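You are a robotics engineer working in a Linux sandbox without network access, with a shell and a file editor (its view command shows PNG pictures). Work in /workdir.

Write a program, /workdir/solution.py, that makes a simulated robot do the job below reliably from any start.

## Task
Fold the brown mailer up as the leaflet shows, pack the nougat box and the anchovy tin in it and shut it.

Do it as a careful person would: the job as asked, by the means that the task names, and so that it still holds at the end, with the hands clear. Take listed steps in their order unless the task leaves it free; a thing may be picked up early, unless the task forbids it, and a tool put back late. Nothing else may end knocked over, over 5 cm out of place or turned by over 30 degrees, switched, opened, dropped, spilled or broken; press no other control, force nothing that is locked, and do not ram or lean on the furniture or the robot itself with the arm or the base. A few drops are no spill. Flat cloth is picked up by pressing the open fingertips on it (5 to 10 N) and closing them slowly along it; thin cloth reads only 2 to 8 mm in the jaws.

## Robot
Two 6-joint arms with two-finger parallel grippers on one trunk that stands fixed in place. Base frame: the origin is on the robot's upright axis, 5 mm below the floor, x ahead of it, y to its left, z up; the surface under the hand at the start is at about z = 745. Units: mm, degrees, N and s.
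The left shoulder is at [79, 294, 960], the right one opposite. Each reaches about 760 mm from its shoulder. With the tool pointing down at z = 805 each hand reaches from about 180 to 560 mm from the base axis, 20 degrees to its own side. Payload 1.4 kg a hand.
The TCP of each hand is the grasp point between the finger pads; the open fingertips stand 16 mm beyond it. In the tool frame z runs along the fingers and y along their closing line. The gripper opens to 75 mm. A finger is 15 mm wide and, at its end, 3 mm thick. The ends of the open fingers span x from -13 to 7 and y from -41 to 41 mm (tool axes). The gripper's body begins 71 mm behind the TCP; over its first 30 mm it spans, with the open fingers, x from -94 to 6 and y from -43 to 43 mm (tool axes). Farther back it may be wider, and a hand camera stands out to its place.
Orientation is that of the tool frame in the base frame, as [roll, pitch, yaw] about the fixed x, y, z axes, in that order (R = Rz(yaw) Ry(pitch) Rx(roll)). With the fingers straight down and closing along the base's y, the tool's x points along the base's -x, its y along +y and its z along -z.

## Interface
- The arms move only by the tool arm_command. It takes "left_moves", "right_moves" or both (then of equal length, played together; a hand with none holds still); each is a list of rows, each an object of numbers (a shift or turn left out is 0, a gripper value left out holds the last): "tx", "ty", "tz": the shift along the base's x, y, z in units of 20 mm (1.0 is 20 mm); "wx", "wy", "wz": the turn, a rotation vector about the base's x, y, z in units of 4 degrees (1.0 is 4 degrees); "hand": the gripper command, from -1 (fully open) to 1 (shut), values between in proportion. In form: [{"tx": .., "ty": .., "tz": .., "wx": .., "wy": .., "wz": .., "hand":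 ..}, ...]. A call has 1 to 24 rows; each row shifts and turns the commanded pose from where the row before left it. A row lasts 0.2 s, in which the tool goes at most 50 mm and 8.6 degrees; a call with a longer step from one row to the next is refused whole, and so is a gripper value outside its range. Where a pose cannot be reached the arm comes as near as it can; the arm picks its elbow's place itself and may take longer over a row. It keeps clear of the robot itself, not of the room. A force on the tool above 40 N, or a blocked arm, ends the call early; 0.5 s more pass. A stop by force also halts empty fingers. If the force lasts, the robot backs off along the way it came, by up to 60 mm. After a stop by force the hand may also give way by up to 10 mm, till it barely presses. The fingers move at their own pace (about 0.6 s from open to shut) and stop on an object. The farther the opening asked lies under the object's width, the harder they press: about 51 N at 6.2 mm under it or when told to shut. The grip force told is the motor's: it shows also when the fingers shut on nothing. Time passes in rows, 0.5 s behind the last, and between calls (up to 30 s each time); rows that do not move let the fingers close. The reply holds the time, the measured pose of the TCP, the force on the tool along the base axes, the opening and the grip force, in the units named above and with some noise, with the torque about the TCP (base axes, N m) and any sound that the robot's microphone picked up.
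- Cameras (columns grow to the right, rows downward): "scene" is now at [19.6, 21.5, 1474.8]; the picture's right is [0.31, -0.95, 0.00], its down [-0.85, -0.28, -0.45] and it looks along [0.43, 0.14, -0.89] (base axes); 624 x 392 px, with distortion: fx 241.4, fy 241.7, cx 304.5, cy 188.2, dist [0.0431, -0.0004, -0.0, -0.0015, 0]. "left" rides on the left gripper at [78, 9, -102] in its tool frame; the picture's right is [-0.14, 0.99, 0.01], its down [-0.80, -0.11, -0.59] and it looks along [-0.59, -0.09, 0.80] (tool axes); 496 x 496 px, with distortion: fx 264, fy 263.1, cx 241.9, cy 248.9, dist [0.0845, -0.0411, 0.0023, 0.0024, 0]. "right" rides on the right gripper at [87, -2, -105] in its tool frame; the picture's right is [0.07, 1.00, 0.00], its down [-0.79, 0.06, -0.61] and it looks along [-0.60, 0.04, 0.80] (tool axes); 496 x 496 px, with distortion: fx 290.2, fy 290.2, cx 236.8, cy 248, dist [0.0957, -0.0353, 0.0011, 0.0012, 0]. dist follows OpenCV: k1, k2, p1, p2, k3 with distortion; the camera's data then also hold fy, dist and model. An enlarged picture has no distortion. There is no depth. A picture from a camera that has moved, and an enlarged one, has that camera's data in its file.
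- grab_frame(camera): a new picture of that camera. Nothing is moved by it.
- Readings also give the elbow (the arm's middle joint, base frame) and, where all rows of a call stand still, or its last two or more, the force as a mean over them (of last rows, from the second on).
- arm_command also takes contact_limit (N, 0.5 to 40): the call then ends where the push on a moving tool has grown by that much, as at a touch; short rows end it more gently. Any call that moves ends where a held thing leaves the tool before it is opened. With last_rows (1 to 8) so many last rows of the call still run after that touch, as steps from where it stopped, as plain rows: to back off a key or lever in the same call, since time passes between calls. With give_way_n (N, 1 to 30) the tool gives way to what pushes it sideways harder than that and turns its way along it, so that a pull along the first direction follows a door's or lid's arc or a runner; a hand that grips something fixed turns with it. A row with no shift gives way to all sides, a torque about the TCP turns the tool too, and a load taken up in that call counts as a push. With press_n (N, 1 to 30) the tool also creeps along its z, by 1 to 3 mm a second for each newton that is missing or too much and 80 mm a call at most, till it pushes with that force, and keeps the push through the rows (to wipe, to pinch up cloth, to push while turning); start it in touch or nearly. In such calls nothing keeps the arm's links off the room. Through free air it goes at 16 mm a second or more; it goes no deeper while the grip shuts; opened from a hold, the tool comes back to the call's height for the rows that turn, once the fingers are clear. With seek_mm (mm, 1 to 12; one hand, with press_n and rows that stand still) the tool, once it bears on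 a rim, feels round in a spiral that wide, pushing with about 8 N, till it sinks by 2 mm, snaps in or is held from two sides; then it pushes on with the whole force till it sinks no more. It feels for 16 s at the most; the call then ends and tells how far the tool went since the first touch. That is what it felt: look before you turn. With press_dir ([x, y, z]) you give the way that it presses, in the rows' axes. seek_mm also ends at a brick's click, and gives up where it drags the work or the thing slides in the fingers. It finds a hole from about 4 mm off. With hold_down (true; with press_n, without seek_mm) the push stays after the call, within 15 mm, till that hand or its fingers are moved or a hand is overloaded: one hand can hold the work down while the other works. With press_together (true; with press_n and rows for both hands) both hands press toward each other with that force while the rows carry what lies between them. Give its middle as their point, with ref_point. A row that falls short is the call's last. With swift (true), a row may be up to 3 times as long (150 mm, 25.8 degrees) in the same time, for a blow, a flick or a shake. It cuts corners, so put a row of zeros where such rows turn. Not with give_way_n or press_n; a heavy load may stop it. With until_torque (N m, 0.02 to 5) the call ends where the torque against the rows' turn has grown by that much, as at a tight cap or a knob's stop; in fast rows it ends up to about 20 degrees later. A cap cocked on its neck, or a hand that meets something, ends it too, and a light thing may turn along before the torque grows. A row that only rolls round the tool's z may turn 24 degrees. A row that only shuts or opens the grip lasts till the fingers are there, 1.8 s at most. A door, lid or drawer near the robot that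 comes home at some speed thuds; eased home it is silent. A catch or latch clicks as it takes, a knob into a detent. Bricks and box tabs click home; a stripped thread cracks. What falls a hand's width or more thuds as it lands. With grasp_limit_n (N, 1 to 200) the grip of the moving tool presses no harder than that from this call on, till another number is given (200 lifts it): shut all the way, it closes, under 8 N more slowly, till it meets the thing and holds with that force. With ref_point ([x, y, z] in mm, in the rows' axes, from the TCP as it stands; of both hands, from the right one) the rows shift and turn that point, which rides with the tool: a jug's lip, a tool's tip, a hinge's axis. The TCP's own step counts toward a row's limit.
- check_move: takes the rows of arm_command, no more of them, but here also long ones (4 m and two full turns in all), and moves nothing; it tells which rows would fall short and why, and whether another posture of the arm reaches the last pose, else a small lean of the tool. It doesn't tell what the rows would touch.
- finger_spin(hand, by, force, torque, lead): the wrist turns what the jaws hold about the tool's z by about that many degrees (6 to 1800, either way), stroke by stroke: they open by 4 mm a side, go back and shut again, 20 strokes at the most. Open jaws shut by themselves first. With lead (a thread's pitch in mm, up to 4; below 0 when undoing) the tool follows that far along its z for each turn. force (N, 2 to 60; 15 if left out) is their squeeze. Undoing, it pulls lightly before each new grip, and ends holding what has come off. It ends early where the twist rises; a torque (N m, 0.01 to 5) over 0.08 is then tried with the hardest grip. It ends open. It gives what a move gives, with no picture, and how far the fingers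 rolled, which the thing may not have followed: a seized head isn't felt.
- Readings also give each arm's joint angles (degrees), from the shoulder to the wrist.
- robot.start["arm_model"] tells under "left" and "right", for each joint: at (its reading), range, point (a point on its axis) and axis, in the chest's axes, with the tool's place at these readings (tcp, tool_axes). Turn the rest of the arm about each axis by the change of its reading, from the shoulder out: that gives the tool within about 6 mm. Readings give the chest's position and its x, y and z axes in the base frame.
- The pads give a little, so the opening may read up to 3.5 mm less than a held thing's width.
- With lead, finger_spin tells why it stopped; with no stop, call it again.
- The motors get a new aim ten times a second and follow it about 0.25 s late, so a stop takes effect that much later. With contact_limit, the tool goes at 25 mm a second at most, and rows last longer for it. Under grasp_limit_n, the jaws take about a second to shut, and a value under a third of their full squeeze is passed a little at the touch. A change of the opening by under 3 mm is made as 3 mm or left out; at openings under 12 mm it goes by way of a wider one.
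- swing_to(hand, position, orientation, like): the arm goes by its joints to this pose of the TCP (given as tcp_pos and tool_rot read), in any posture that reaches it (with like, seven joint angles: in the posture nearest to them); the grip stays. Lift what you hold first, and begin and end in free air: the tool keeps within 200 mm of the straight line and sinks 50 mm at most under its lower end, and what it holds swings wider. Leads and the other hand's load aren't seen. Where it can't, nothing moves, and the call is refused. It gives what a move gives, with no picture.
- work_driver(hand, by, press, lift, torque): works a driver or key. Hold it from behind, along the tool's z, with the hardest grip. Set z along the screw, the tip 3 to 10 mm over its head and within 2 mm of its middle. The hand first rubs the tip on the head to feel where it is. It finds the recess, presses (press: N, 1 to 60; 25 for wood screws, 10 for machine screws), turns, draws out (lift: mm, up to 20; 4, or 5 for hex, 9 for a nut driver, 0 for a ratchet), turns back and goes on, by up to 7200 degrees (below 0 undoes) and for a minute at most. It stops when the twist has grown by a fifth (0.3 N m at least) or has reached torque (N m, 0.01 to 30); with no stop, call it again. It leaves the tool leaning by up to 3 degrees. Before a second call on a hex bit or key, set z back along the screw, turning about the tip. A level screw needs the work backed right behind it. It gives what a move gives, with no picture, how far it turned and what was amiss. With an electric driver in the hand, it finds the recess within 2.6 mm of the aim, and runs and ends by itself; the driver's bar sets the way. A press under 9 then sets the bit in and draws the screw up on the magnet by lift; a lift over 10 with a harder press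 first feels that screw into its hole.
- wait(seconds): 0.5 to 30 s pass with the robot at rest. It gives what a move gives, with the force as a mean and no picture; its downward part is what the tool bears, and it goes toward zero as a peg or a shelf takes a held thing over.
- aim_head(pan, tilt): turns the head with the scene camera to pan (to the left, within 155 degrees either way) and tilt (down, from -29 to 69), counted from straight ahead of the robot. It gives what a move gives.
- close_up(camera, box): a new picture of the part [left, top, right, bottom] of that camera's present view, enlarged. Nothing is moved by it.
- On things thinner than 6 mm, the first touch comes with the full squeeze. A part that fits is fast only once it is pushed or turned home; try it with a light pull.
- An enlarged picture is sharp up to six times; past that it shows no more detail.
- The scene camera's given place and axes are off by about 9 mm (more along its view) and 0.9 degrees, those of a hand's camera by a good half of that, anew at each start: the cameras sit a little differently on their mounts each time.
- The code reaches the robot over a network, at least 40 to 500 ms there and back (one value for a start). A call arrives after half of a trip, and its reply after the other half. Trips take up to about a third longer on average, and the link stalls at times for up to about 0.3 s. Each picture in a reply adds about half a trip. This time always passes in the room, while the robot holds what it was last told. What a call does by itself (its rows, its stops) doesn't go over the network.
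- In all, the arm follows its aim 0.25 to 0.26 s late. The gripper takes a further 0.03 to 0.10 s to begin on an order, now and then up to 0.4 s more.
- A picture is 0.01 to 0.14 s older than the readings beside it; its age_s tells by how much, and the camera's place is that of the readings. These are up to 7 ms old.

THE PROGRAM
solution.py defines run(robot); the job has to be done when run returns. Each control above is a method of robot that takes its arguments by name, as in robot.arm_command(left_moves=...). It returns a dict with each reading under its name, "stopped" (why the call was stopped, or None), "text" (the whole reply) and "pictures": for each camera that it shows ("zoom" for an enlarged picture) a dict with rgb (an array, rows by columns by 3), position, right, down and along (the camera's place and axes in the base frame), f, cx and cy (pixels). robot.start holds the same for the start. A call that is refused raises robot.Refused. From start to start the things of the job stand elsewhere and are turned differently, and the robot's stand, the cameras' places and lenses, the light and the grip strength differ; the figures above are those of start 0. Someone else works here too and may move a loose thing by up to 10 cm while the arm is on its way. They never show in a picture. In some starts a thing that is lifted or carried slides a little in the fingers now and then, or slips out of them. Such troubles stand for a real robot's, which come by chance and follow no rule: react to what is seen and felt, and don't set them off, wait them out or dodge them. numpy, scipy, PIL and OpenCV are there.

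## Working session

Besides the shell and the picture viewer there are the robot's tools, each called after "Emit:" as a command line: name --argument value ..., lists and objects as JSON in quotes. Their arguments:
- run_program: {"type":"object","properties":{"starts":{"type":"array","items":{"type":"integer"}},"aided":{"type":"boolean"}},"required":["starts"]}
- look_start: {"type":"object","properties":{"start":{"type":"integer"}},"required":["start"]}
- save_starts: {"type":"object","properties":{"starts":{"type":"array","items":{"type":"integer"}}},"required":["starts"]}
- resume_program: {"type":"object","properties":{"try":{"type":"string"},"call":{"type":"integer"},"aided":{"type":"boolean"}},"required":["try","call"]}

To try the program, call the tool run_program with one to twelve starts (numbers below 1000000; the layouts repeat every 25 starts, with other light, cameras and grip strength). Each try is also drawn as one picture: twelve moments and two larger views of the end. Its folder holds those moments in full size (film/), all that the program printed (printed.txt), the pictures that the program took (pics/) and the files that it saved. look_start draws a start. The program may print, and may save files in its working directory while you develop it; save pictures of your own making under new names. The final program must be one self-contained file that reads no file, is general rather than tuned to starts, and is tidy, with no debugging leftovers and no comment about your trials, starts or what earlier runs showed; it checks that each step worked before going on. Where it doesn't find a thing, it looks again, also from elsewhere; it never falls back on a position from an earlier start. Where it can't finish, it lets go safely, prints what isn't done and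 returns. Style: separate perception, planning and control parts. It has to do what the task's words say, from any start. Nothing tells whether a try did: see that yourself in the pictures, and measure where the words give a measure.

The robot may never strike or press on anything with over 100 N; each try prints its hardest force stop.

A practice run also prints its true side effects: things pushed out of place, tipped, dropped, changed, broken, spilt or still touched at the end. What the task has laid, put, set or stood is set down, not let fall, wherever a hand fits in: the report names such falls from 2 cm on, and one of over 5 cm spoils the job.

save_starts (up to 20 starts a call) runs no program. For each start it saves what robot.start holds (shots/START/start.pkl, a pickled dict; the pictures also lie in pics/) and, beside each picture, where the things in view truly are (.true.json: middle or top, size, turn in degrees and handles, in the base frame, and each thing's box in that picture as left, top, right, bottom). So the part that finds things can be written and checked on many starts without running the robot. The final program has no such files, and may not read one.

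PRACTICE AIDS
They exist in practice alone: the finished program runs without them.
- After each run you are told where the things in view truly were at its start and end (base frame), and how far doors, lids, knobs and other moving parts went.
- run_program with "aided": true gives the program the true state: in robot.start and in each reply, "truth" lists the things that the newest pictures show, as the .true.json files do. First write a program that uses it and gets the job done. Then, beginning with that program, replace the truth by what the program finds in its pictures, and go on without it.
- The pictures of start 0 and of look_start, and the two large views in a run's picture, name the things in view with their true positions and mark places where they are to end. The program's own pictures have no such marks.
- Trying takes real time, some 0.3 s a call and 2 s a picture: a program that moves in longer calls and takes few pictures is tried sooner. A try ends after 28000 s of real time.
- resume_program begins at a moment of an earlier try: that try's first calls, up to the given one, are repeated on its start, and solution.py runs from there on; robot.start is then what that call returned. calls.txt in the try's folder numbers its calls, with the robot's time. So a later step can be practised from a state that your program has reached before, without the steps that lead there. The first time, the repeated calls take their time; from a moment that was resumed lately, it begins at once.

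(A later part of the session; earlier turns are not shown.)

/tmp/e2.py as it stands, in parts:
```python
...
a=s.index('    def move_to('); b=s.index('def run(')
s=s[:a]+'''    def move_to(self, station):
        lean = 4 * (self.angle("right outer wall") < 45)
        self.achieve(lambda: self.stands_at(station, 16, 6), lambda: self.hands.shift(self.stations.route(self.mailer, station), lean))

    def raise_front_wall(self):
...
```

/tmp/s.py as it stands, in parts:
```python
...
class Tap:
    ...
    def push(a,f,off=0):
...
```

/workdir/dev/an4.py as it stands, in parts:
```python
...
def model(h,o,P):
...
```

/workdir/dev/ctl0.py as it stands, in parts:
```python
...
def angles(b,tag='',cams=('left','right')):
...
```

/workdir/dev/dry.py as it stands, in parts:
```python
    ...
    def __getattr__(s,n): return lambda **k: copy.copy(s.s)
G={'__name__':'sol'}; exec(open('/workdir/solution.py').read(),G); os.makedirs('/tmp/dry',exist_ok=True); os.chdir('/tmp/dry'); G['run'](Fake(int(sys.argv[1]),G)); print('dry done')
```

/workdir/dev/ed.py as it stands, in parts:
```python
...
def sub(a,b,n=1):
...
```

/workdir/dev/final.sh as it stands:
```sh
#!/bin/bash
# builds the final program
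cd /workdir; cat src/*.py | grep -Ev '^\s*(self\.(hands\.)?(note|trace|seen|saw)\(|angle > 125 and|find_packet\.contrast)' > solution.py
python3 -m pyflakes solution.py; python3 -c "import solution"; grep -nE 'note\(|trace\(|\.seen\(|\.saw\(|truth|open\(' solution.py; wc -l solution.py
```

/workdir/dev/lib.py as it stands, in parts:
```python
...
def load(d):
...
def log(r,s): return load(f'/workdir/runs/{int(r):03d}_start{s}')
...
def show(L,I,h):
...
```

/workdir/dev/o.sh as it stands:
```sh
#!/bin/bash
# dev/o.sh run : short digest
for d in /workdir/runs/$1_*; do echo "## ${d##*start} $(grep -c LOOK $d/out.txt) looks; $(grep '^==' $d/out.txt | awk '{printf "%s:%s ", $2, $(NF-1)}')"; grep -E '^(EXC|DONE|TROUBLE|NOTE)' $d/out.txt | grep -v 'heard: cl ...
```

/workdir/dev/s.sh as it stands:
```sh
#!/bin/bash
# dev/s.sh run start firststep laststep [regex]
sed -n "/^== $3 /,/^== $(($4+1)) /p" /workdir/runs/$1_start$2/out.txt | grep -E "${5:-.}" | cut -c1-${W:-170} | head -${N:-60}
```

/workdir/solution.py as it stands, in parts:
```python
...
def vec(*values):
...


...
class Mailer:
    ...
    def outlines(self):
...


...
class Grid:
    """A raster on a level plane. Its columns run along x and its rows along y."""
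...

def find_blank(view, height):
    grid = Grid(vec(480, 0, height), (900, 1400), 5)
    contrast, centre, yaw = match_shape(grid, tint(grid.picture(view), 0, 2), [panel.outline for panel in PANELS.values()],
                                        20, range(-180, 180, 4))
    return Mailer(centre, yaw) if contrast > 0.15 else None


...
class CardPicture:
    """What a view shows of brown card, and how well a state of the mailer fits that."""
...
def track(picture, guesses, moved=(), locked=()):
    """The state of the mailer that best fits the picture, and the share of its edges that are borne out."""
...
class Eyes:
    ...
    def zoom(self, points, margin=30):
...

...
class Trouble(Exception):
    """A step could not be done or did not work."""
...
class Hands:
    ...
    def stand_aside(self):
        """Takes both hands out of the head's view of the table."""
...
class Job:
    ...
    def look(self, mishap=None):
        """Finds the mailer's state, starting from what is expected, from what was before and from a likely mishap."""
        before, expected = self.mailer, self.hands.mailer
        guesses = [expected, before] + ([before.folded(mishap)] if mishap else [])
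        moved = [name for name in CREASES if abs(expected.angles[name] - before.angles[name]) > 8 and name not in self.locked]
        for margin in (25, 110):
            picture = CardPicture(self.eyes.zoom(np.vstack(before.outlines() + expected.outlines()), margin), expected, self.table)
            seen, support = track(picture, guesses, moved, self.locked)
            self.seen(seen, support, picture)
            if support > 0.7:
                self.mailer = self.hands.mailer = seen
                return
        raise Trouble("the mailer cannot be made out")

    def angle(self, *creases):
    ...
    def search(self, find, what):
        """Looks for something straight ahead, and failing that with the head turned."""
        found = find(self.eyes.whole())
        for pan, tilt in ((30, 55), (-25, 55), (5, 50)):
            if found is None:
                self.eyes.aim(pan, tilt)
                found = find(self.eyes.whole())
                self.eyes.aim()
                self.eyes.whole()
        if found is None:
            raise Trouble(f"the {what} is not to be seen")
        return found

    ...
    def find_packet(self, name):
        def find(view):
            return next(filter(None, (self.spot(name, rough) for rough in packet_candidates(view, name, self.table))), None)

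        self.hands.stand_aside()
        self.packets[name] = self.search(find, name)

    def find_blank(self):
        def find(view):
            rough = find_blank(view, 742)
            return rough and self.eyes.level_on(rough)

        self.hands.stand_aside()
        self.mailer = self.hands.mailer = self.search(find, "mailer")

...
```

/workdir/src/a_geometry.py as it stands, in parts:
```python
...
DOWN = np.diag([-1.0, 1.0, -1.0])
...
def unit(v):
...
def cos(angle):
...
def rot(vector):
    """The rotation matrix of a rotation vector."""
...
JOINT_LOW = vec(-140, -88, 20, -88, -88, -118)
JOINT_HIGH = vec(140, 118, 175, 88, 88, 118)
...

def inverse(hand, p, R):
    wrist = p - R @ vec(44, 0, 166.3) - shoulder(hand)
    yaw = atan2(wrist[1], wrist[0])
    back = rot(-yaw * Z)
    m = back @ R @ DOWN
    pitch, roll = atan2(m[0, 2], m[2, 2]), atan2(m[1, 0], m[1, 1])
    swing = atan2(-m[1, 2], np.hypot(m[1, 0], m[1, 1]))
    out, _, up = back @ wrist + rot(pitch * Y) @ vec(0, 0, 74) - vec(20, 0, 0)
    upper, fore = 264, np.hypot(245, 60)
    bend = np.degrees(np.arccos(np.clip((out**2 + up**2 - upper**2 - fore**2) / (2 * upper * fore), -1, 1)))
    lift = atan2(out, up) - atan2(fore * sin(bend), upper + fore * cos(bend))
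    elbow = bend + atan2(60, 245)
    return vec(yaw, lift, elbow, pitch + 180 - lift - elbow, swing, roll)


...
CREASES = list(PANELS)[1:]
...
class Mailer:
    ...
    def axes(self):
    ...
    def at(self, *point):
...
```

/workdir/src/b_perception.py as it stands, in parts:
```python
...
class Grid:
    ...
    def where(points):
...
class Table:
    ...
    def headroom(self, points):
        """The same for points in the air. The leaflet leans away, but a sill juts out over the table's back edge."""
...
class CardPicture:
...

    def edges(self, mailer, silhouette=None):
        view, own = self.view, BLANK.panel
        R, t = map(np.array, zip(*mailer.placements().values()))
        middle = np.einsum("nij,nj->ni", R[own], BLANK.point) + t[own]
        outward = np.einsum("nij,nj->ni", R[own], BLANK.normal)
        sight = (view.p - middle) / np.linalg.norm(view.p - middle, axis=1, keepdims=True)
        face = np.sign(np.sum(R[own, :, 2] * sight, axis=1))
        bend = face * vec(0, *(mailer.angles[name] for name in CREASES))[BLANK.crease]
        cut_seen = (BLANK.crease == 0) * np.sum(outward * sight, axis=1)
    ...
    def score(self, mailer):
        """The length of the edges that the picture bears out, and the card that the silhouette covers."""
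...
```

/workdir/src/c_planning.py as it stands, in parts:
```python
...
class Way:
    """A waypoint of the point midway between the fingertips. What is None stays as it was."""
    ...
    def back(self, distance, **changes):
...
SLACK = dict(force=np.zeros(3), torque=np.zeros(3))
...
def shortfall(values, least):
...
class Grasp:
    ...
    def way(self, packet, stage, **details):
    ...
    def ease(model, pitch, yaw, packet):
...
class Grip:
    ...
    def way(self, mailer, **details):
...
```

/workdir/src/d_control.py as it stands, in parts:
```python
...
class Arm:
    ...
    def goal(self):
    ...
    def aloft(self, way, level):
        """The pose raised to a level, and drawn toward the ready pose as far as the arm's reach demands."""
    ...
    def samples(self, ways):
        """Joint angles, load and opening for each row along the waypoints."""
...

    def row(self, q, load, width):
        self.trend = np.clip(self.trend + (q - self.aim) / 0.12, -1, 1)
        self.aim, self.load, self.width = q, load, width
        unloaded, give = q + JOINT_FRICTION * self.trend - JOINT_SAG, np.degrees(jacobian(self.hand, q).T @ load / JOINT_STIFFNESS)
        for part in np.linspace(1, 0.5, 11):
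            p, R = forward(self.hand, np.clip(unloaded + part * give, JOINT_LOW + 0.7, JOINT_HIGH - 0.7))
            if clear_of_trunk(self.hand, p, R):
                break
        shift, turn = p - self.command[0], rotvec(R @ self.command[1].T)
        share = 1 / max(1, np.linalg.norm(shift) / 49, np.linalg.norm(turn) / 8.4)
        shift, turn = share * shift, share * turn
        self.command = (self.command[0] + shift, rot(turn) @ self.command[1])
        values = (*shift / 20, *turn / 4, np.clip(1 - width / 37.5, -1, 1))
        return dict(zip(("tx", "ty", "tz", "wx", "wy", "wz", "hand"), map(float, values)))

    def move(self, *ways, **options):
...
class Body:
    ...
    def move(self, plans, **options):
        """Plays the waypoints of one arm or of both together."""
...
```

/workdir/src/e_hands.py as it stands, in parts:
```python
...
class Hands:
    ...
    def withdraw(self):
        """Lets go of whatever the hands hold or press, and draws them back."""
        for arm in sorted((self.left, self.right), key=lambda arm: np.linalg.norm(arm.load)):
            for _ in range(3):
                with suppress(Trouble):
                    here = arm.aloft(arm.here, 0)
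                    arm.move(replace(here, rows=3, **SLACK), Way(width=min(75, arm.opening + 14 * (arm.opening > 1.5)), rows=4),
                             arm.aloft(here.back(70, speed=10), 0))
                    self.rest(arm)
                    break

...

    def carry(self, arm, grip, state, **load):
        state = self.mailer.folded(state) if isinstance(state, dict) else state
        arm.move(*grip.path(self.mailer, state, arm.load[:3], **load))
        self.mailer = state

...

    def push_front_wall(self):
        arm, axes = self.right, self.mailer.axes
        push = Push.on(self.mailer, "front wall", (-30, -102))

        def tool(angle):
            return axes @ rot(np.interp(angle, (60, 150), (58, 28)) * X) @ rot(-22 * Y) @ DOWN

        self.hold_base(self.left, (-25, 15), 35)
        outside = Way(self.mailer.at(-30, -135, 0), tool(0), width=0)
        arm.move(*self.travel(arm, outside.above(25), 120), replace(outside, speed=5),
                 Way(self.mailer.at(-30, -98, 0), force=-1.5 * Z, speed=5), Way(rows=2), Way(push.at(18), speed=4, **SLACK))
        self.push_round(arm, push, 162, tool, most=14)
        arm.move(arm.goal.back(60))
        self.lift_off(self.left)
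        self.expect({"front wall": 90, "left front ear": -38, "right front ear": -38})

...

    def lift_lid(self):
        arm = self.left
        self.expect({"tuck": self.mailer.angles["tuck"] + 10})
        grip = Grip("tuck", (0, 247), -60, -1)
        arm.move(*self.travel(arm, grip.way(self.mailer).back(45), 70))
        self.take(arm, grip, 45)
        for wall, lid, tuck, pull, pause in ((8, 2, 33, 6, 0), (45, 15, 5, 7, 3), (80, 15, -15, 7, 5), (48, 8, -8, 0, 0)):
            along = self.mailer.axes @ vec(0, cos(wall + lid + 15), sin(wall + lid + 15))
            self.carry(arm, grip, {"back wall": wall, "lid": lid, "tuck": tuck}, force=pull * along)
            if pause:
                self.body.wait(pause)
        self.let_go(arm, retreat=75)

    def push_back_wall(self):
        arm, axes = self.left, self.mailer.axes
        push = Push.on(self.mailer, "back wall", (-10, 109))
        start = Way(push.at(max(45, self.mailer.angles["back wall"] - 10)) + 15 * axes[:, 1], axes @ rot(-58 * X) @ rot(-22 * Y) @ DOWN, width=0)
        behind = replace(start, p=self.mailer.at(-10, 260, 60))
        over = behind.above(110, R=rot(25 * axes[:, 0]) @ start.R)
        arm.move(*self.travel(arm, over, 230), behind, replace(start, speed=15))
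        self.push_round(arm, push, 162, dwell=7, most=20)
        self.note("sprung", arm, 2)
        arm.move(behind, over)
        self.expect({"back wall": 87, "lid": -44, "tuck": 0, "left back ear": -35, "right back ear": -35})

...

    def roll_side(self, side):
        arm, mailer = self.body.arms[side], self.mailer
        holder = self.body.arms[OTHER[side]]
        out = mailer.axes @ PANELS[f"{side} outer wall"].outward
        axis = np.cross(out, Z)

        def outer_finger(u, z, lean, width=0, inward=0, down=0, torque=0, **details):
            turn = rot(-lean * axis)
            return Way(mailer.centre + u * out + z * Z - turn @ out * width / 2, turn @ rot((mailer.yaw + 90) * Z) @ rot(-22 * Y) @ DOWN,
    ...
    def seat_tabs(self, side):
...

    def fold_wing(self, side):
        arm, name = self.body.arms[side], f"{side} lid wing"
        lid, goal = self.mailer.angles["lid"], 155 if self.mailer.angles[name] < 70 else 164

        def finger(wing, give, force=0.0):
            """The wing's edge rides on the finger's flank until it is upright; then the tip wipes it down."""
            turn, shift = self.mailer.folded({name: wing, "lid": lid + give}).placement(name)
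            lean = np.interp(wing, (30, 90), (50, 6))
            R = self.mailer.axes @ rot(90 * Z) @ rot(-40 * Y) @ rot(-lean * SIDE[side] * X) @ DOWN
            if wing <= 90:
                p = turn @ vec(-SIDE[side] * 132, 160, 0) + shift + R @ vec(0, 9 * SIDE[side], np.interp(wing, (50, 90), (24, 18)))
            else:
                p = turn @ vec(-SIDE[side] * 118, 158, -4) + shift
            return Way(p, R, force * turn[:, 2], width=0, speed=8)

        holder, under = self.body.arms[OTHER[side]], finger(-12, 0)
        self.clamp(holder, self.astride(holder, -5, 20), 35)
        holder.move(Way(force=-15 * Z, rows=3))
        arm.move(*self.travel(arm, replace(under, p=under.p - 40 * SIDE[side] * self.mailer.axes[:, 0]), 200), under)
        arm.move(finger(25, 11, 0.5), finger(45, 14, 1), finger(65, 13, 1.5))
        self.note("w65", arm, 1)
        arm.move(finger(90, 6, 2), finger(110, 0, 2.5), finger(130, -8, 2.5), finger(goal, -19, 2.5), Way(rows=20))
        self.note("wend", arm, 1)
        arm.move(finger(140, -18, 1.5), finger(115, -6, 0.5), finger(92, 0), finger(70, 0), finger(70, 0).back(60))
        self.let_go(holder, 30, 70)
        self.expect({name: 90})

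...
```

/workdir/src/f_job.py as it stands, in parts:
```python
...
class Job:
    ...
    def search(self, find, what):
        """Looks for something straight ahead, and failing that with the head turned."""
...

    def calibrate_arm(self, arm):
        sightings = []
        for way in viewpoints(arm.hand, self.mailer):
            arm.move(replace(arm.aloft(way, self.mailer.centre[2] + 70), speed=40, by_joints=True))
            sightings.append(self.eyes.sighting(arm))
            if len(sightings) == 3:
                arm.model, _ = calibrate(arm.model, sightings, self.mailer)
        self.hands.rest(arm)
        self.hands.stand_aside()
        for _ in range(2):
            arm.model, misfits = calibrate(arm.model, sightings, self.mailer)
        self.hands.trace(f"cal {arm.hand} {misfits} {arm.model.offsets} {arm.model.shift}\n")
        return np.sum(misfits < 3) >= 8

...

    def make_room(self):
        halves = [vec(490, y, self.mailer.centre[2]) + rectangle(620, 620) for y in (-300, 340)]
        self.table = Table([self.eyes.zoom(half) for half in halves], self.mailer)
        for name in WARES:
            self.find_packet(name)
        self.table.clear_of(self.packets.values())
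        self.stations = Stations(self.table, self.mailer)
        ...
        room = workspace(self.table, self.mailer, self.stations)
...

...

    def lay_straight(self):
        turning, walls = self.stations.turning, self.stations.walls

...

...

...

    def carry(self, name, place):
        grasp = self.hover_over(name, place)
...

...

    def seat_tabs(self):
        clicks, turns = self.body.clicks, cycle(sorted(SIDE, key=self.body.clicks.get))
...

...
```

```bash
cd /workdir; dev/o.sh 070 8 | grep -v "left the tool"; for s in 92 93 94 95 96 97 98 99; do echo "# $s"; grep -h "^SAW" runs/070_start$s/out.txt | cut -c1-150; done
```

```text
## 92 26 looks; 0:t0 1:t122 2:t220 3:t309 4:t418 5:t552 6:t748 7:t863 8:t990 9:t1011 10:t1089 11:t1151 12:t1206 13:t1262 
NOTE 335 ['the right forearm leant on something, up to 4 N'] ['raise_back_wall', 'push_back_wall']
DONE
## 93 26 looks; 0:t0 1:t143 2:t262 3:t390 4:t568 5:t726 6:t955 7:t1070 8:t1153 9:t1155 10:t1240 11:t1307 12:t1372 13:t1429 
DONE
## 94 24 looks; 0:t0 1:t119 2:t216 3:t301 4:t409 5:t541 6:t733 7:t834 8:t921 9:t922 10:t998 11:t1061 12:t1116 13:t1168 
NOTE 335 ['the right forearm leant on something, up to 4 N'] ['raise_back_wall', 'push_back_wall']
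DONE
## 95 25 looks; 0:t0 1:t137 2:t280 3:t382 4:t500 5:t650 6:t869 7:t980 8:t1066 9:t1068 10:t1150 11:t1216 12:t1277 13:t1330 
TROUBLE the jaws do not hold the packet
NOTE 351 ['the right forearm leant on something, up to 4 N'] ['raise_back_wall', 'push_back_wall']
NOTE 352 ['the right forearm leant on something, up to 4 N'] ['raise_back_wall', 'lift_off']
DONE
## 96 25 looks; 0:t0 1:t136 2:t252 3:t346 4:t475 5:t620 6:t834 7:t948 8:t1055 9:t1056 10:t1138 11:t1202 12:t1255 13:t1318 
NOTE 325 ['the right forearm leant on something, up to 5 N'] ['push_back_wall', 'push_round']
DONE
## 97 28 looks; 0:t0 1:t118 2:t224 3:t306 4:t527 5:t678 6:t870 7:t973 8:t1051 9:t1052 10:t1128 11:t1189 12:t1292 13:t1349 
DONE
## 98 26 looks; 0:t0 1:t120 2:t173 3:t281 4:t439 5:t574 6:t767 7:t879 8:t973 9:t974 10:t1051 11:t1112 12:t1168 13:t1216 
DONE
## 99 24 looks; 0:t0 1:t152 2:t224 3:t319 4:t447 5:t603 6:t843 7:t984 8:t1114 9:t1116 10:t1202 11:t1272 12:t1339 13:t1398 
DONE
# 92
SAW #97 nou [382.6 -341.3 738.8] 126 -> ([-1.0, -1.5], 0) c0.75 true ([372.0, -348.0, 748.0], -54.0, 0) right p15 [306 300] w12
SAW #119 nou [365. -490. 738.8] 120 -> ([3.5, 3.6], 0) c0.80 true ([356.0, -494.0, 748.0], -60.0, 0)
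SAW #124 anc [443.8 350.7 738.8] 33 -> ([-2.6, 1.8], 0) c0.62 true ([442.0, 347.0, 750.0], 32.0, 0) left p15 [33 30] w13
SAW #146 anc [545. 425. 738.8] 30 -> ([4.7, -2.3], -1) c0.67 true ([549.0, 417.0, 750.0], 28.0, 0)
SAW #687 nou [368.5 -486.4 738.8] 120 -> ([-3.2, -4.1], 0) c0.76 true ([356.0, -494.0, 748.0], -60.0, 0) right p15 [300. -0.] w12
SAW #710 nou [414.7 8. 741.8] -0 -> ([0.5, -1.5], 0) c0.72 true ([409.0, 1.0, 751.0], -1.0, 0)
SAW #716 anc [549.7 422.7 738.8] 29 -> ([-4.3, 3.7], 0) c0.64 true ([549.0, 417.0, 750.0], 28.0, 0) left p15 [29. -0.] w13
SAW #739 anc [414.5 7.6 758.8] -0 -> ([5.0, 1.5], 0) c0.83 true ([413.0, 4.0, 770.0], -1.0, 0)
# 93
SAW #98 nou [532. 509.5 743.9] 24 -> ([1.4, 3.6], 0) c0.81 true ([536.0, 508.0, 754.0], 24.0, 0) left p15 [24 0] w13
SAW #120 nou [530. 530. 743.9] 0 -> ([-2.5, -3.0], 0) c0.61 true ([531.0, 526.0, 754.0], -1.0, 0)
SAW #125 anc [458.1 -222.9 743.9] 16 -> ([-2.8, -3.7], 0) c0.44 true ([457.0, -228.0, 756.0], -164.0, 0) right p15 [16 0] w13
SAW #147 anc [470. -400. 743.9] 0 -> ([5.5, 6.0], 0) c0.56 true ([473.0, -399.0, 756.0], 180.0, 0)
SAW #671 nou [527.5 527. 743.9] 0 -> ([1.5, 3.0], 0) c0.81 true ([531.0, 526.0, 754.0], -1.0, 0) left p15 [0. -1.] w13
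SAW #694 nou [448.6 12. 746.9] -1 -> ([3.0, 2.0], 0) c0.68 true ([451.0, 10.0, 757.0], -1.0, 0)
SAW #700 anc [475.5 -394. 743.9] 0 -> ([-3.0, -4.5], 0) c0.46 true ([473.0, -399.0, 756.0], 180.0, 0) right p15 [0. -1.] w13
SAW #722 anc [448.3 12.5 763.9] -1 -> ([5.0, 2.5], 1) c0.73 true ([449.0, 11.0, 776.0], 180.0, 0)
# 94
SAW #98 nou [430.4 294.6 734.9] 94 -> ([-1.4, 1.5], 0) c0.61 true ([436.0, 301.0, 743.0], -85.0, 0) left p15 [274 300] w12
SAW #120 nou [560. 425. 734.9] 120 -> ([-0.5, -2.1], 0) c0.64 true ([564.0, 430.0, 743.0], -59.0, 0)
SAW #125 anc [374.5 -322.6 734.9] 144 -> ([-1.2, -2.6], 0) c0.54 true ([386.0, -321.0, 744.0], -35.0, 0) right p15 [324 330] w13
SAW #147 anc [380. -445. 734.9] 150 -> ([2.2, 3.2], 0) c0.63 true ([395.0, -441.0, 744.0], -29.0, 0)
SAW #653 nou [559.5 422.9 734.9] 120 -> ([-2.7, 4.5], 0) c0.70 true ([564.0, 430.0, 743.0], -59.0, 0) left p15 [300. 0.] w12
SAW #676 nou [411.3 8.1 737.9] 0 -> ([4.0, 0.0], 1) c0.83 true ([424.0, 13.0, 746.0], 1.0, 0)
SAW #682 anc [382.2 -441.8 734.9] 150 -> ([-0.8, -2.8], 0) c0.56 true ([395.0, -441.0, 744.0], -29.0, 0) right p15 [330. 0.] w13
SAW #705 anc [411.5 8.1 754.9] 0 -> ([4.0, -1.5], 0) c0.84 true ([424.0, 12.0, 764.0], 0.0, 0)
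# 95
SAW #97 nou [294.1 421.8 732.1] 19 -> ([-1.2, 3.6], 0) c0.83 true ([301.0, 420.0, 739.0], -162.0, 0) left p0 [19 0] w11
SAW #119 nou [290. 560. 732.1] 0 -> ([3.0, -6.5], 0) c0.61 true ([302.0, 554.0, 739.0], 179.0, 0)
SAW #124 anc [390.4 -273.3 732.1] 139 -> ([-3.0, -1.7], 0) c0.57 true ([385.0, -281.0, 740.0], -42.0, 0) right p15 [319 330] w13
SAW #139 anc [387.5 -275. 732.1] 139 -> ([-0.4, 0.2], -1) c0.57 true ([385.0, -281.0, 740.0], -43.0, 0) right p15 [319 330] w13
SAW #161 anc [395. -415. 732.1] 150 -> ([5.1, 3.5], 0) c0.63 true ([392.0, -420.0, 740.0], -31.0, 0)
SAW #649 nou [293. 553.5 732.1] 0 -> ([0.0, 5.5], 0) c0.75 true ([302.0, 554.0, 739.0], 179.0, 0) left p15 [0. -0.] w13
SAW #672 nou [413.2 9. 735.1] -0 -> ([0.5, 2.5], 0) c0.70 true ([413.0, 5.0, 742.0], 179.0, 0)
SAW #678 anc [400.1 -411.5 732.1] 150 -> ([-6.2, -2.3], 0) c0.57 true ([392.0, -420.0, 740.0], -31.0, 0) right p15 [330. -0.] w13
SAW #700 anc [413. 9.2 752.1] -0 -> ([5.0, 0.5], 0) c0.78 true ([418.0, 3.0, 760.0], -1.0, 0)
# 96
SAW #97 nou [374.6 -306.1 734.8] 33 -> ([-3.7, -2.5], 0) c0.72 true ([374.0, -313.0, 744.0], -148.0, 0) right p15 [33 0] w13
SAW #119 nou [380. -415. 734.8] 0 -> ([5.0, 2.5], -1) c0.59 true ([383.0, -421.0, 744.0], 178.0, 0)
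SAW #124 anc [506.7 363.8 734.8] 19 -> ([-82.4, -11.7], -3) c0.34 true ([434.0, 346.0, 746.0], -164.0, 0) left p15 [19 30] w13
SAW #127 anc [424.3 352.1 734.8] 16 -> ([-2.0, -0.5], 1) c0.51 true ([434.0, 346.0, 746.0], -164.0, 0) left p15 [16 30] w13
SAW #149 anc [545. 425. 734.8] 30 -> ([4.4, -2.1], 0) c0.54 true ([561.0, 417.0, 746.0], -151.0, 0)
SAW #651 nou [385. -412.5 734.8] -1 -> ([-5.5, -3.5], 0) c0.71 true ([383.0, -421.0, 744.0], 178.0, 0) right p15 [-1. 0.] w13
SAW #673 nou [413.2 8.8 737.8] 0 -> ([7.5, 0.5], 1) c0.65 true ([426.0, 3.0, 747.0], 180.0, 0)
SAW #679 anc [549.4 422.9 734.8] 30 -> ([-1.2, 5.3], 0) c0.51 true ([561.0, 417.0, 746.0], -151.0, 0) left p15 [30. 0.] w13
SAW #702 anc [413.2 8.8 754.8] 0 -> ([3.0, 0.4], 1) c0.60 true ([421.0, 3.0, 766.0], 180.0, 0)
# 97
SAW #97 nou [439. -295.6 735.1] 63 -> ([-3.2, -4.9], 1) c0.75 true ([436.0, -301.0, 746.0], -117.0, 0) right p15 [63 60] w12
SAW #119 nou [545. -340. 735.1] 60 -> ([3.5, 6.9], 0) c0.65 true ([545.0, -339.0, 746.0], -120.0, 0)
SAW #124 anc [399.7 414.6 735.1] 98 -> ([-1.5, 3.0], 1) c0.61 true ([401.0, 414.0, 748.0], 98.0, 0) left p15 [278 90] w12
SAW #147 anc [395. 545. 735.1] 90 -> ([3.5, -3.5], 0) c0.64 true ([400.0, 541.0, 748.0], -90.0, 0)
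SAW #720 nou [548.5 -333.1 735.1] 60 -> ([-19.0, 69.9], 0) c0.53 true ([533.0, -252.0, 746.0], -121.0, 0) right p15 [60. 0.] w12
SAW #723 nou [529.5 -263.3 735.1] 60 -> ([0.8, 7.7], 0) c0.74 true ([533.0, -252.0, 746.0], -121.0, 0) right p15 [60. 0.] w12
SAW #745 nou [414.3 9.5 738.1] 0 -> ([11.0, 1.0], 0) c0.75 true ([424.0, 8.0, 749.0], 180.0, 0)
SAW #750 nou [425.3 10.5 738.1] 0 -> ([1.0, -1.0], 0) c0.71 true ([424.0, 8.0, 749.0], 180.0, 0) left p15 [0. 0.] w13
SAW #772 nou [414.4 9.6 738.1] 0 -> ([4.5, -0.5], 1) c0.78 true ([417.0, 6.0, 749.0], -180.0, 0)
SAW #778 anc [398.5 541.5 735.1] 90 -> ([-4.0, 6.0], 0) c0.56 true ([400.0, 541.0, 748.0], -90.0, 0) left p15 [90. 1.] w12
SAW #801 anc [414.3 7.6 755.1] 1 -> ([1.5, -0.5], -1) c0.82 true ([414.0, 4.0, 768.0], 180.0, 0)
# 98
SAW #97 anc [392.8 -284.6 742.7] 158 -> ([-1.5, -1.5], 1) c0.50 true ([383.0, -288.0, 755.0], 159.0, 0) right p15 [338 0] w13
SAW #119 anc [395. -400. 742.7] 0 -> ([5.5, 2.5], 0) c0.59 true ([391.0, -400.0, 755.0], 180.0, 0)
SAW #664 nou [531.7 440.5 742.7] 141 -> ([1.1, 4.3], 0) c0.60 true ([523.0, 442.0, 753.0], 141.0, 0) left p15 [321. -1.] w13
SAW #687 nou [413.7 12.3 745.7] -1 -> ([-0.5, 3.5], 0) c0.52 true ([404.0, 15.0, 756.0], 179.0, 0)
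SAW #693 anc [400.5 -397.5 742.7] 0 -> ([-3.0, -2.5], 0) c0.55 true ([391.0, -400.0, 755.0], 180.0, 0) right p15 [0. -1.] w13
SAW #715 anc [413.4 13.1 762.7] -1 -> ([4.2, -0.6], -1) c0.43 true ([408.0, 11.0, 775.0], 178.0, 0)
# 99
SAW #98 nou [549.4 358.4 733.7] 30 -> ([0.0, 1.5], 0) c0.72 true ([554.0, 356.0, 742.0], 30.0, 0) left p15 [30 30] w13
SAW #120 nou [590. 425. 733.7] 30 -> ([1.7, -3.8], 0) c0.79 true ([597.0, 419.0, 742.0], 30.0, 0)
SAW #625 nou [591.7 421.2 733.7] 30 -> ([2.2, 4.2], 0) c0.70 true ([597.0, 419.0, 742.0], 30.0, 0) left p15 [30. -0.] w13
SAW #648 nou [413.8 7.7 736.7] -0 -> ([1.0, 0.5], 0) c0.77 true ([419.0, 4.0, 745.0], 0.0, 0)
SAW #654 anc [540.3 -330.6 733.7] 132 -> ([-2.0, -3.9], 0) c0.48 true ([545.0, -338.0, 743.0], -48.0, 0) right p15 [312. -0.] w13
SAW #676 anc [413.6 8. 753.7] -0 -> ([6.5, 0.5], 0) c0.72 true ([421.0, 5.0, 763.0], 0.0, 0)
```

```bash
cd /workdir && dev/s.sh 070 95 1 1 | tail -12; cat dev/lib.py | head -60; python3 - <<'E'
import pickle
L=pickle.load(open('runs/070_start95/log.pkl','rb'))
for i in range(123,134):
    e=L[i]
    T=[t for t in e.get('truth',[]) or [] if 'anch' in t['name']]
    print(i+1,e['call'],len(e['kw'].get('right_moves',[])),e.get('right_tcp_pos'),e.get('right_grip_width'),e.get('right_grip_force'),e.get('heard'),e.get('stopped'),[(t['centre'],t['tilt']) for t in T])
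E
grep -l "TROUBLE" runs/06[4-9]*/out.txt runs/07*/out.txt | while read f; do echo $f; grep TROUBLE $f | sort | uniq -c; done
```

```text
SAW #124 anc [390.4 -273.3 732.1] 139 -> ([-3.0, -1.7], 0) c0.57 true ([385.0, -281.0, 740.0], -42.0, 0) right p15 [319 330] w13
. picked #126 t209 r e[-2 0 0] F[0 0 0] w45.4 | 393 163 -97
NOTE 127 ['stopped in row 6 (right hand): the held thing left the tool'] ['carry', 'pick']
TROUBLE the jaws do not hold the packet
LOOK #135 t229 q1.00 390 168 -96 (-3 +5 +2 +1)
SAW #139 anc [387.5 -275. 732.1] 139 -> ([-0.4, 0.2], -1) c0.57 true ([385.0, -281.0, 740.0], -43.0, 0) right p15 [319 330] w13
. picked #141 t243 r e[-1 -1 -1] F[0 0 0] w45.4 | 393 163 -97
. carried #145 t252 r e[-2 1 -1] F[0 0 0] w45.4 | 393 163 -97
. placed #157 t263 r e[0 1 2] F[0 0 0] w45.4 | 393 163 -97
SAW #161 anc [395. -415. 732.1] 150 -> ([5.1, 3.5], 0) c0.63 true ([392.0, -420.0, 740.0], -31.0, 0)
LOOK #163 t278 q1.00 390 168 -96 (-3 +5 +2 +1)
== 2 lay the blank straight #164 t280 cpu13
import sys,glob,pickle,time,os
sys.path.insert(0,'/workdir/dev'); from mont import mont
for _f in sorted(glob.glob('/workdir/src/*.py')): exec(compile(open(_f).read(),_f,'exec'))
np.set_printoptions(precision=1, suppress=True, linewidth=220)
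def load(d):
    L=pickle.load(open(d+'/log.pkl','rb'))
    for e in L:
        if 'pic' in e and e['pic']['rgb'].ndim<3: e['pic']['rgb']=cv2.imdecode(e['pic']['rgb'],1)
    return L
def logs(r): return {int(d.split('start')[-1]):load(d) for d in sorted(glob.glob(f'/workdir/runs/{r}*'))}
def log(r,s): return load(f'/workdir/runs/{int(r):03d}_start{s}')
def revive(o):
    if isinstance(o,tuple): c=globals()[o[1]]; x=c.__new__(c); x.__dict__.update(revive(o[2])); return x
    if isinstance(o,dict): return {k:revive(v) for k,v in o.items()}
    return [revive(v) for v in o] if isinstance(o,list) else o
def state(L,k=-1):
    import zlib
    return revive(pickle.loads(zlib.decompress([e for e in L if 'job' in e][k]['job'][1])))
def pics(L): return {e['pic']['tag']:e for e in L if 'pic' in e}
def truth(L):
    T={}
    for e in L:
        for t in e.get('truth') or []: T[t['name'].replace('brown mailer ','').replace(' flap','')]=t
    return T
def true_mailer(T,old=None,z=None):
    m=T['brown mailer']; M=Mailer(vec(*m['centre'][:2],z or (m['centre'][2]+sum(m['foot_top_z']))/3),m['yaw'],dict(old.angles) if old else dict.fromkeys(CREASES,0.))
    for n in CREASES:
        if n in T: M.angles[n]=T[n]['now']
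    return M
def draw(pic,M,k=1):
    im=cv2.resize(np.uint8(pic.view.rgb.clip(0,255)),None,fx=k,fy=k,interpolation=cv2.INTER_CUBIC); e=pic.edges(M); s=pic.support(e)
    for u,f,o,w in zip(e.pixel,e.fluted,e.outer,s): cv2.circle(im,tuple(np.int32(((u+.5)*k-.5)*16).tolist()),16,(255,0,0) if w<.5 else (0,255,255) if f else (0,255,0) if o else (255,255,255),-1,shift=4)
    return im
def short(k): return ''.join(w[0] for w in k.split())
def jq(e,h): return inverse(h,vec(*e[h+'_tcp_pos']),Rotation.from_euler('xyz',e[h+'_tool_rot'],degrees=True).as_matrix())
def show(L,I,h):
    for i in I:
        e=L[i-1]
        if h+'_tcp_pos' in e: q=jq(e,h); print(i,e['call'][:5],e['time_s'],vec(*e[h+'_tcp_pos']).round(),q.round(),'F',e[h+'_ft_force'],'w',e[h+'_grip_width'],e[h+'_grip_force'],'motor',hand_bulges(h,q)[0].round(),e.get('heard') or '')
def path(L,I,h):
    S=state(L); m=S[h]['model']
    for i in I:
        e=L[i-1]; M=Mailer(**[x for x in L[:i] if 'fit' in x][-1]['fit'])
        if h+'_tcp_pos' in e: print(i,((m.pose(jq(e,h))[0]-M.centre)@M.axes).round(),(vec(*e[h+'_ft_force'])@M.axes).round(),end=' | ')
    print()
124 grab_frame 0 None None None None None [([385.0, -281.0, 740.0], 0)]
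125 arm_command 16 [377.9, -279.1, 750.2] 45.4 11.0 None None [([385.0, -282.0, 740.0], 0)]
126 grab_frame 0 None None None None None [([385.0, -282.0, 740.0], 0)]
127 arm_command 6 [379.9, -278.5, 781.8] 28.3 0.1 None stopped in row 6 (right hand): the held thing left the tool; the commanded pose is now the measured one [([385.0, -281.0, 740.0], 0)]
128 arm_command 3 [383.2, -279.1, 783.3] 4.5 0.1 None None [([385.0, -281.0, 740.0], 0)]
129 arm_command 0 [383.2, -279.1, 783.4] 0.0 26.5 None None [([385.0, -281.0, 740.0], 0)]
130 arm_command 0 [383.2, -279.1, 783.4] 0.0 26.9 None None [([385.0, -281.0, 740.0], 0)]
131 swing_to 0 [383.2, -279.1, 783.4] 0.0 26.6 None None [([385.0, -281.0, 740.0], 0)]
132 arm_command 15 [373.0, -268.1, 852.8] 0.0 26.0 None None [([385.0, -281.0, 740.0], 0)]
133 arm_command 12 [289.9, -246.5, 967.4] 0.0 26.5 None None [([385.0, -281.0, 740.0], 0)]
134 swing_to 0 [287.0, -244.6, 950.5] 0.0 26.1 None None [([385.0, -281.0, 740.0], 0)]
runs/066_start26/out.txt
      3 TROUBLE the nougat box is not to be seen
      1 TROUBLE the nougat box is not where it was put
runs/066_start31/out.txt
      2 TROUBLE the nougat box is not to be seen
      1 TROUBLE the nougat box is not where it was put
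      1 TROUBLE the packet has slipped out of the jaws
runs/066_start38/out.txt
      3 TROUBLE the nougat box is not to be seen
      1 TROUBLE the nougat box is not where it was put
      1 TROUBLE the packet has slipped out of the jaws
runs/068_start57/out.txt
      2 TROUBLE a move was cut short: out of reach
runs/068_start60/out.txt
      5 TROUBLE the anchovy tin does not stay where it is seen
runs/068_start62/out.txt
      1 TROUBLE a move was cut short: stopped in row 5 (right hand): the force on the tool passed its limi
runs/068_start66/out.txt
      1 TROUBLE a move was cut short: stopped in row 2 (left hand): the force on the tool passed its limit
runs/070_start95/out.txt
      1 TROUBLE the jaws do not hold the packet
```

```bash
cd /workdir && python3 - <<'E'
import pickle,glob
for d in sorted(glob.glob('runs/0[4567]*_start*')):
    try: L=pickle.load(open(d+'/log.pkl','rb'))
    except Exception: continue
    for i,e in enumerate(L):
        s=str(e.get('stopped'))
        if 'left the tool' in s and e.get('step') in (1,11,12):
            h='left' if '(left' in s else 'right'
            p=[x for x in L[:i] if h+'_tcp_pos' in x][-3:]
            print(d,i+1,e['step'],s[:30],[(x['time_s'],x[h+'_tcp_pos']) for x in p+[e]],e.get('heard'))
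    # mailer jumps while both hands are high
    last=None
    for i,e in enumerate(L):
        T={t['name']:t for t in e.get('truth',[]) or []}
        for n in('brown mailer','nougat box','anchovy tin'):
            pass
E
grep -H "^SAW" runs/06[3-9]*/out.txt runs/07*/out.txt | python3 -c "
import sys,re
for l in sys.stdin:
    m=re.search(r'-> \(\[(.*?), (.*?)\]',l)
    if m and (abs(float(m[1]))>15 or abs(float(m[2]))>15): print(l[5:170].strip())
"
```

```text
runs/059_start26 125 1 stopped in row 6 (right hand): [(165.5, [527.1, -203.3, 808.1]), (166.6, [532.7, -202.8, 807.3]), (172.8, [533.5, -203.2, 762.9]), (175.6, [564.0, -242.1, 807.1])] None
runs/066_start31 669 11 stopped in row 11 (left hand): [(1196.8, [230.6, 608.9, 808.0]), (1203.1, [231.1, 610.2, 762.2]), (1205.2, [230.2, 608.5, 790.0]), (1208.7, [272.9, 476.2, 793.9])] None
runs/066_start38 128 1 stopped in row 15 (left hand): [(221.0, [514.2, 330.0, 806.2]), (228.1, [510.6, 330.0, 760.8]), (230.7, [508.5, 329.9, 784.6]), (235.7, [539.6, 377.6, 794.4])] None
runs/070_start95 127 1 stopped in row 6 (right hand): [(200.8, [375.2, -277.6, 793.3]), (202.1, [382.5, -276.8, 792.6]), (209.4, [377.9, -279.1, 750.2]), (212.5, [379.9, -278.5, 781.8])] None
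064_start29/out.txt:SAW #267 nou [415. 7.6 733.9] -1 -> ([-17.5, -2.5], 0) c0.36 true ([395.0, 10.0, 744.0], 0.0, 0)
066_start35/out.txt:SAW #146 anc [470. -400. 737.4] 0 -> ([16.5, 14.5], 0) c0.61 true ([490.0, -379.0, 749.0], 1.0, 0)
066_start38/out.txt:SAW #137 anc [500.6 336. 734.3] 20 -> ([51.9, -31.1], -7) c0.44 true ([570.0, 298.0, 744.0], 12.0, 0) left p15 [20 0] w13
070_start96/out.txt:SAW #124 anc [506.7 363.8 734.8] 19 -> ([-82.4, -11.7], -3) c0.34 true ([434.0, 346.0, 746.0], -164.0, 0) left p15 [19 30] w13
070_start97/out.txt:SAW #720 nou [548.5 -333.1 735.1] 60 -> ([-19.0, 69.9], 0) c0.53 true ([533.0, -252.0, 746.0], -121.0, 0) right p15 [60. 0.] w12
```

```bash
cd /workdir && cat dev/ed.py; python3 - <<'E'
exec(open('/workdir/dev/ed.py').read())
sub('''        for margin in (25, 110):
            picture = CardPicture(self.eyes.zoom(np.vstack(before.outlines() + expected.outlines()), margin), expected, self.table)
            seen, support = track(picture, guesses, moved, self.locked)
            self.seen(seen, support, picture)
            if support > 0.7:
                self.mailer = self.hands.mailer = seen
                return
        raise Trouble("the mailer cannot be made out")
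''','''
        def find(margin):
            picture = CardPicture(self.eyes.zoom(np.vstack(before.outlines() + expected.outlines()), margin), expected, self.table)
            seen, support = track(picture, guesses, moved, self.locked)
            self.seen(seen, support, picture)
            return seen if support > 0.7 else None

        self.mailer = self.hands.mailer = find(25) or self.search(lambda _: find(110), "mailer")
''')
sub('''        """Looks for something straight ahead, and failing that with the head turned."""
''','''        """Looks for something with the hands out of the way: straight ahead, and failing that with the head turned."""
        self.hands.stand_aside()
''')
sub('''        self.hands.stand_aside()
        self.packets[name] = self.search(find, name)''','''        self.packets[name] = self.search(find, name)''')
sub('''        self.hands.stand_aside()
        self.mailer = self.hands.mailer = self.search(find, "mailer")''','''        self.mailer = self.hands.mailer = self.search(find, "mailer")''')
sub('rough = find_blank(view, 742)','rough = find_blank(view)')
sub('''def find_blank(view, height):
    grid = Grid(vec(480, 0, height), (900, 1400), 5)''','''def find_blank(view, rough_height=742):
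    """About where the flat blank lies, or None."""
    grid = Grid(vec(480, 0, rough_height), (900, 1400), 5)''')
E
cat > dev/lint.py <<'E'
import ast,re,collections
src=open('/workdir/solution.py').read(); t=ast.parse(src)
words=collections.Counter(re.findall(r'[A-Za-z_]\w*',re.sub(r'""".*?"""|#[^\n]*','',src,flags=re.S)))
for n in ast.walk(t):
    if isinstance(n,(ast.FunctionDef,ast.ClassDef)) and words[n.name]<2 and not n.name.startswith('__'): print('unused def',n.name)
    if isinstance(n,ast.alias) and words[n.asname or n.name]<2: print('unused import',n.name)
    if isinstance(n,ast.Attribute) and isinstance(n.ctx,ast.Store) and not any(isinstance(m,ast.Attribute) and m.attr==n.attr and isinstance(m.ctx,ast.Load) for m in ast.walk(t)): print('unused attr',n.attr)
    if isinstance(n,ast.FunctionDef):
        st={m.id for m in ast.walk(n) if isinstance(m,ast.Name) and isinstance(m.ctx,ast.Store)}|{a.arg for a in n.args.args}
        ld={m.id for m in ast.walk(n) if isinstance(m,ast.Name) and isinstance(m.ctx,ast.Load)}
        for v in st-ld-{'_','self'}: print('unused local',n.name,v)
for n in t.body:
    if isinstance(n,ast.Assign):
        for m in ast.walk(n.targets[0]):
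            if isinstance(m,ast.Name) and words[m.id]<2: print('unused const',m.id)
print('longest line',max(map(len,src.split('\n'))), sum(len(l)>140 for l in src.split('\n')))
E
sed -i 's/python3 -m pyflakes solution.py;/python3 dev\/lint.py;/' dev/final.sh; dev/final.sh
```

```text
import glob
def sub(a,b,n=1):
    hits=[p for p in sorted(glob.glob('/workdir/src/*.py'))+['/workdir/dev/harness.py'] if a in open(p).read()]
    assert len(hits)==1 and (n==0 or open(hits[0]).read().count(a)==n),(a[:70],hits)
    s=open(hits[0]).read(); open(hits[0],'w').write(s.replace(a,b))
def fn(file,head,new):
    """replaces a def/class that begins with head"""
    p=glob.glob(f'/workdir/src/{file}*')[0]; L=open(p).read().split('\n'); I=[i for i,l in enumerate(L) if l.lstrip().startswith(head)]; assert len(I)==1,(head,I)
    i=I[0]; ind=len(L[i])-len(L[i].lstrip()); j=i+1
    while j<len(L) and (not L[j].strip() or len(L[j])-len(L[j].lstrip())>ind): j+=1
    if new:
        while not L[j-1].strip(): j-=1
    open(p,'w').write('\n'.join(L[:i]+(new.strip('\n').split('\n') if new else [])+L[j:]))
unused def run
longest line 145 4
1943 solution.py
```

```bash
cd /workdir && awk 'length>138 {print FILENAME": "FNR": "length": "$0}' src/*.py
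```

```text
src/b_perception.py: 160: 139:             weights = np.where(sides * unit((top - view.p)[:2]).dot(R[:2, axis]) < -0.5 * abs(sides), 0.4, 1)  # the near end may be hidden
src/b_perception.py: 430: 139:         return picture.score(mailer) - min(sum(abs(mailer.angles[name] - guess.angles[name]) for name in CREASES) for guess in guesses) / 2
src/b_perception.py: 468: 141:     fit = least_squares(errors, np.r_[model.offsets, model.shift, model.flex, model.mount] / spreads, loss="soft_l1", f_scale=2, max_nfev=10)
src/c_planning.py: 129: 139: DRAG_SPOTS = [(0, 240), (0, 180)] + [(side * x, y) for side in (-1, 1) for x, y in ((114, -82), (130, 0), (185, 0), (114, 82), (105, 170))]
src/c_planning.py: 192: 140:         return min(12, *np.ravel([q, above] - JOINT_LOW), *np.ravel(JOINT_HIGH - [q, above])) - shortfall(headroom(model, table, q), 25) / 3
src/c_planning.py: 197: 144:             best = [max((ease(model, pitch, yaw, packet) + cos(yaw), yaw) for yaw in (packet.yaw, packet.yaw + 180)) for packet in (start, end)]
src/d_control.py: 77: 144:                 samples.append((q0 + t * (q - q0) if straight is None else straight, load0 + t * (load - load0), width0 + t * (width - width0)))
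src/e_hands.py: 121: 213:         self.note(f"drag {(paths[0][0].p-self.mailer.centre)@self.mailer.axes} to {goal.centre[:2]} {goal.yaw:.0f}", self.left), self.note(f"drag {(paths[1][0].p-self.mailer.centre)@self.mailer.axes}", self.right)
src/e_hands.py: 122: 140:         self.body.move({arm: [replace(arm.aloft(arm.here, 0), rows=3, **SLACK), arm.aloft(arm.here, goal.centre[2] + 30)] for arm in plans})
src/e_hands.py: 162: 145:         start = Way(push.at(max(45, self.mailer.angles["back wall"] - 10)) + 15 * axes[:, 1], axes @ rot(-58 * X) @ rot(-22 * Y) @ DOWN, width=0)
```

```bash
cd /workdir && python3 - <<'E'
exec(open('/workdir/dev/ed.py').read())
def doc(head,text):
    """puts a docstring under a one-line def"""
    for p in sorted(glob.glob('/workdir/src/*.py')):
        L=open(p).read().split('\n'); I=[i for i,l in enumerate(L) if l.lstrip().startswith(head)]
        if I:
            assert len(I)==1 and L[I[0]].endswith(':') and '"""' not in L[I[0]+1],head
            i=I[0]; L.insert(i+1,' '*(len(L[i])-len(L[i].lstrip())+4)+f'"""{text}"""'); open(p,'w').write('\n'.join(L)); return
    raise KeyError(head)
sub('''            weights = np.where(sides * unit((top - view.p)[:2]).dot(R[:2, axis]) < -0.5 * abs(sides), 0.4, 1)  # the near end may be hidden
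''','''            nearest = sides * unit((top - view.p)[:2]).dot(R[:2, axis]) < -0.5 * abs(sides)
            weights = np.where(nearest, 0.4, 1)  # the near end may be hidden
''')
sub('''        return picture.score(mailer) - min(sum(abs(mailer.angles[name] - guess.angles[name]) for name in CREASES) for guess in guesses) / 2
''','''        surprise = min(sum(abs(mailer.angles[name] - guess.angles[name]) for name in CREASES) for guess in guesses)
        return picture.score(mailer) - surprise / 2
''')
sub('''    fit = least_squares(errors, np.r_[model.offsets, model.shift, model.flex, model.mount] / spreads, loss="soft_l1", f_scale=2, max_nfev=10)
''','''    start = np.r_[model.offsets, model.shift, model.flex, model.mount] / spreads
    fit = least_squares(errors, start, loss="soft_l1", f_scale=2, max_nfev=10)
''')
sub('''DRAG_SPOTS = [(0, 240), (0, 180)] + [(side * x, y) for side in (-1, 1) for x, y in ((114, -82), (130, 0), (185, 0), (114, 82), (105, 170))]
''','''DRAG_SPOTS = [(0, 240), (0, 180)] + [(side * x, y) for side in (-1, 1)
                                     for x, y in ((114, -82), (130, 0), (185, 0), (114, 82), (105, 170))]
''')
sub('''        return min(12, *np.ravel([q, above] - JOINT_LOW), *np.ravel(JOINT_HIGH - [q, above])) - shortfall(headroom(model, table, q), 25) / 3
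''','''        leeway = min(12, *np.ravel([q, above] - JOINT_LOW), *np.ravel(JOINT_HIGH - [q, above]))
        return leeway - shortfall(headroom(model, table, q), 25) / 3
''')
sub('''            best = [max((ease(model, pitch, yaw, packet) + cos(yaw), yaw) for yaw in (packet.yaw, packet.yaw + 180)) for packet in (start, end)]
''','''            best = [max((ease(model, pitch, yaw, packet) + cos(yaw), yaw) for yaw in (packet.yaw, packet.yaw + 180))
                    for packet in (start, end)]
''')
sub('''                samples.append((q0 + t * (q - q0) if straight is None else straight, load0 + t * (load - load0), width0 + t * (width - width0)))
''','''                joints = q0 + t * (q - q0) if straight is None else straight
                samples.append((joints, load0 + t * (load - load0), width0 + t * (width - width0)))
''')
sub('''        self.body.move({arm: [replace(arm.aloft(arm.here, 0), rows=3, **SLACK), arm.aloft(arm.here, goal.centre[2] + 30)] for arm in plans})
''','''        self.body.move({arm: [replace(arm.aloft(arm.here, 0), rows=3, **SLACK), arm.aloft(arm.here, goal.centre[2] + 30)]
                        for arm in plans})
''')
sub('''        start = Way(push.at(max(45, self.mailer.angles["back wall"] - 10)) + 15 * axes[:, 1], axes @ rot(-58 * X) @ rot(-22 * Y) @ DOWN, width=0)
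''','''        from_behind = axes @ rot(-58 * X) @ rot(-22 * Y) @ DOWN
        start = Way(push.at(max(45, self.mailer.angles["back wall"] - 10)) + 15 * axes[:, 1], from_behind, width=0)
''')
sub('''            arm.move(replace(arm.aloft(way, self.mailer.centre[2] + 70), speed=40, by_joints=True))
''','''            with suppress(Trouble):
                arm.move(replace(arm.aloft(way, self.mailer.centre[2] + 70), speed=40, by_joints=True))
''')
doc('def inverse(','The joint angles for a pose of the TCP.')
doc('def edges(self, mailer','The points on the edges of the mailer that this view would show.')
doc('def row(self','The command row that takes the arm on to these joint angles, so that it exerts this load there.')
doc('def carry(self, arm','Takes a gripped panel along to another state of the mailer.')
doc('def push_front_wall','Slides a fingertip under the pried wall and folds it well past upright, since it springs back.')
doc('def lift_lid','Takes the tuck flap and pulls the lid up taut, which starts the back wall\'s crease.')
doc('def push_back_wall','Folds the back wall well past upright from behind, since it springs back.')
doc('def roll_side','Raises an outer wall, rolls the inner wall over the ears and squeezes its tabs into their slots.')
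doc('def fold_wing(','Folds a wing of the lid well past upright while the other hand holds the box.')
doc('def calibrate_arm','Fits an arm\'s model to its camera\'s pictures of the blank. Tells whether enough of them agree.')
doc('def make_room','Maps the table, plans where the mailer is to stand and moves the packets out of its way.')
doc('def lay_straight','Turns the blank, drag by drag, till its lid points to the left, where both hands reach its walls.')
doc('def carry(self, name','Takes a packet to a place and sets it down. If the way is barred, it goes back where it was.')
doc('def seat_tabs(self):','Goes over the sides again till all four tabs have been heard to click.')
E
dev/final.sh
```

```text
unused def run
longest line 138 0
1967 solution.py
```

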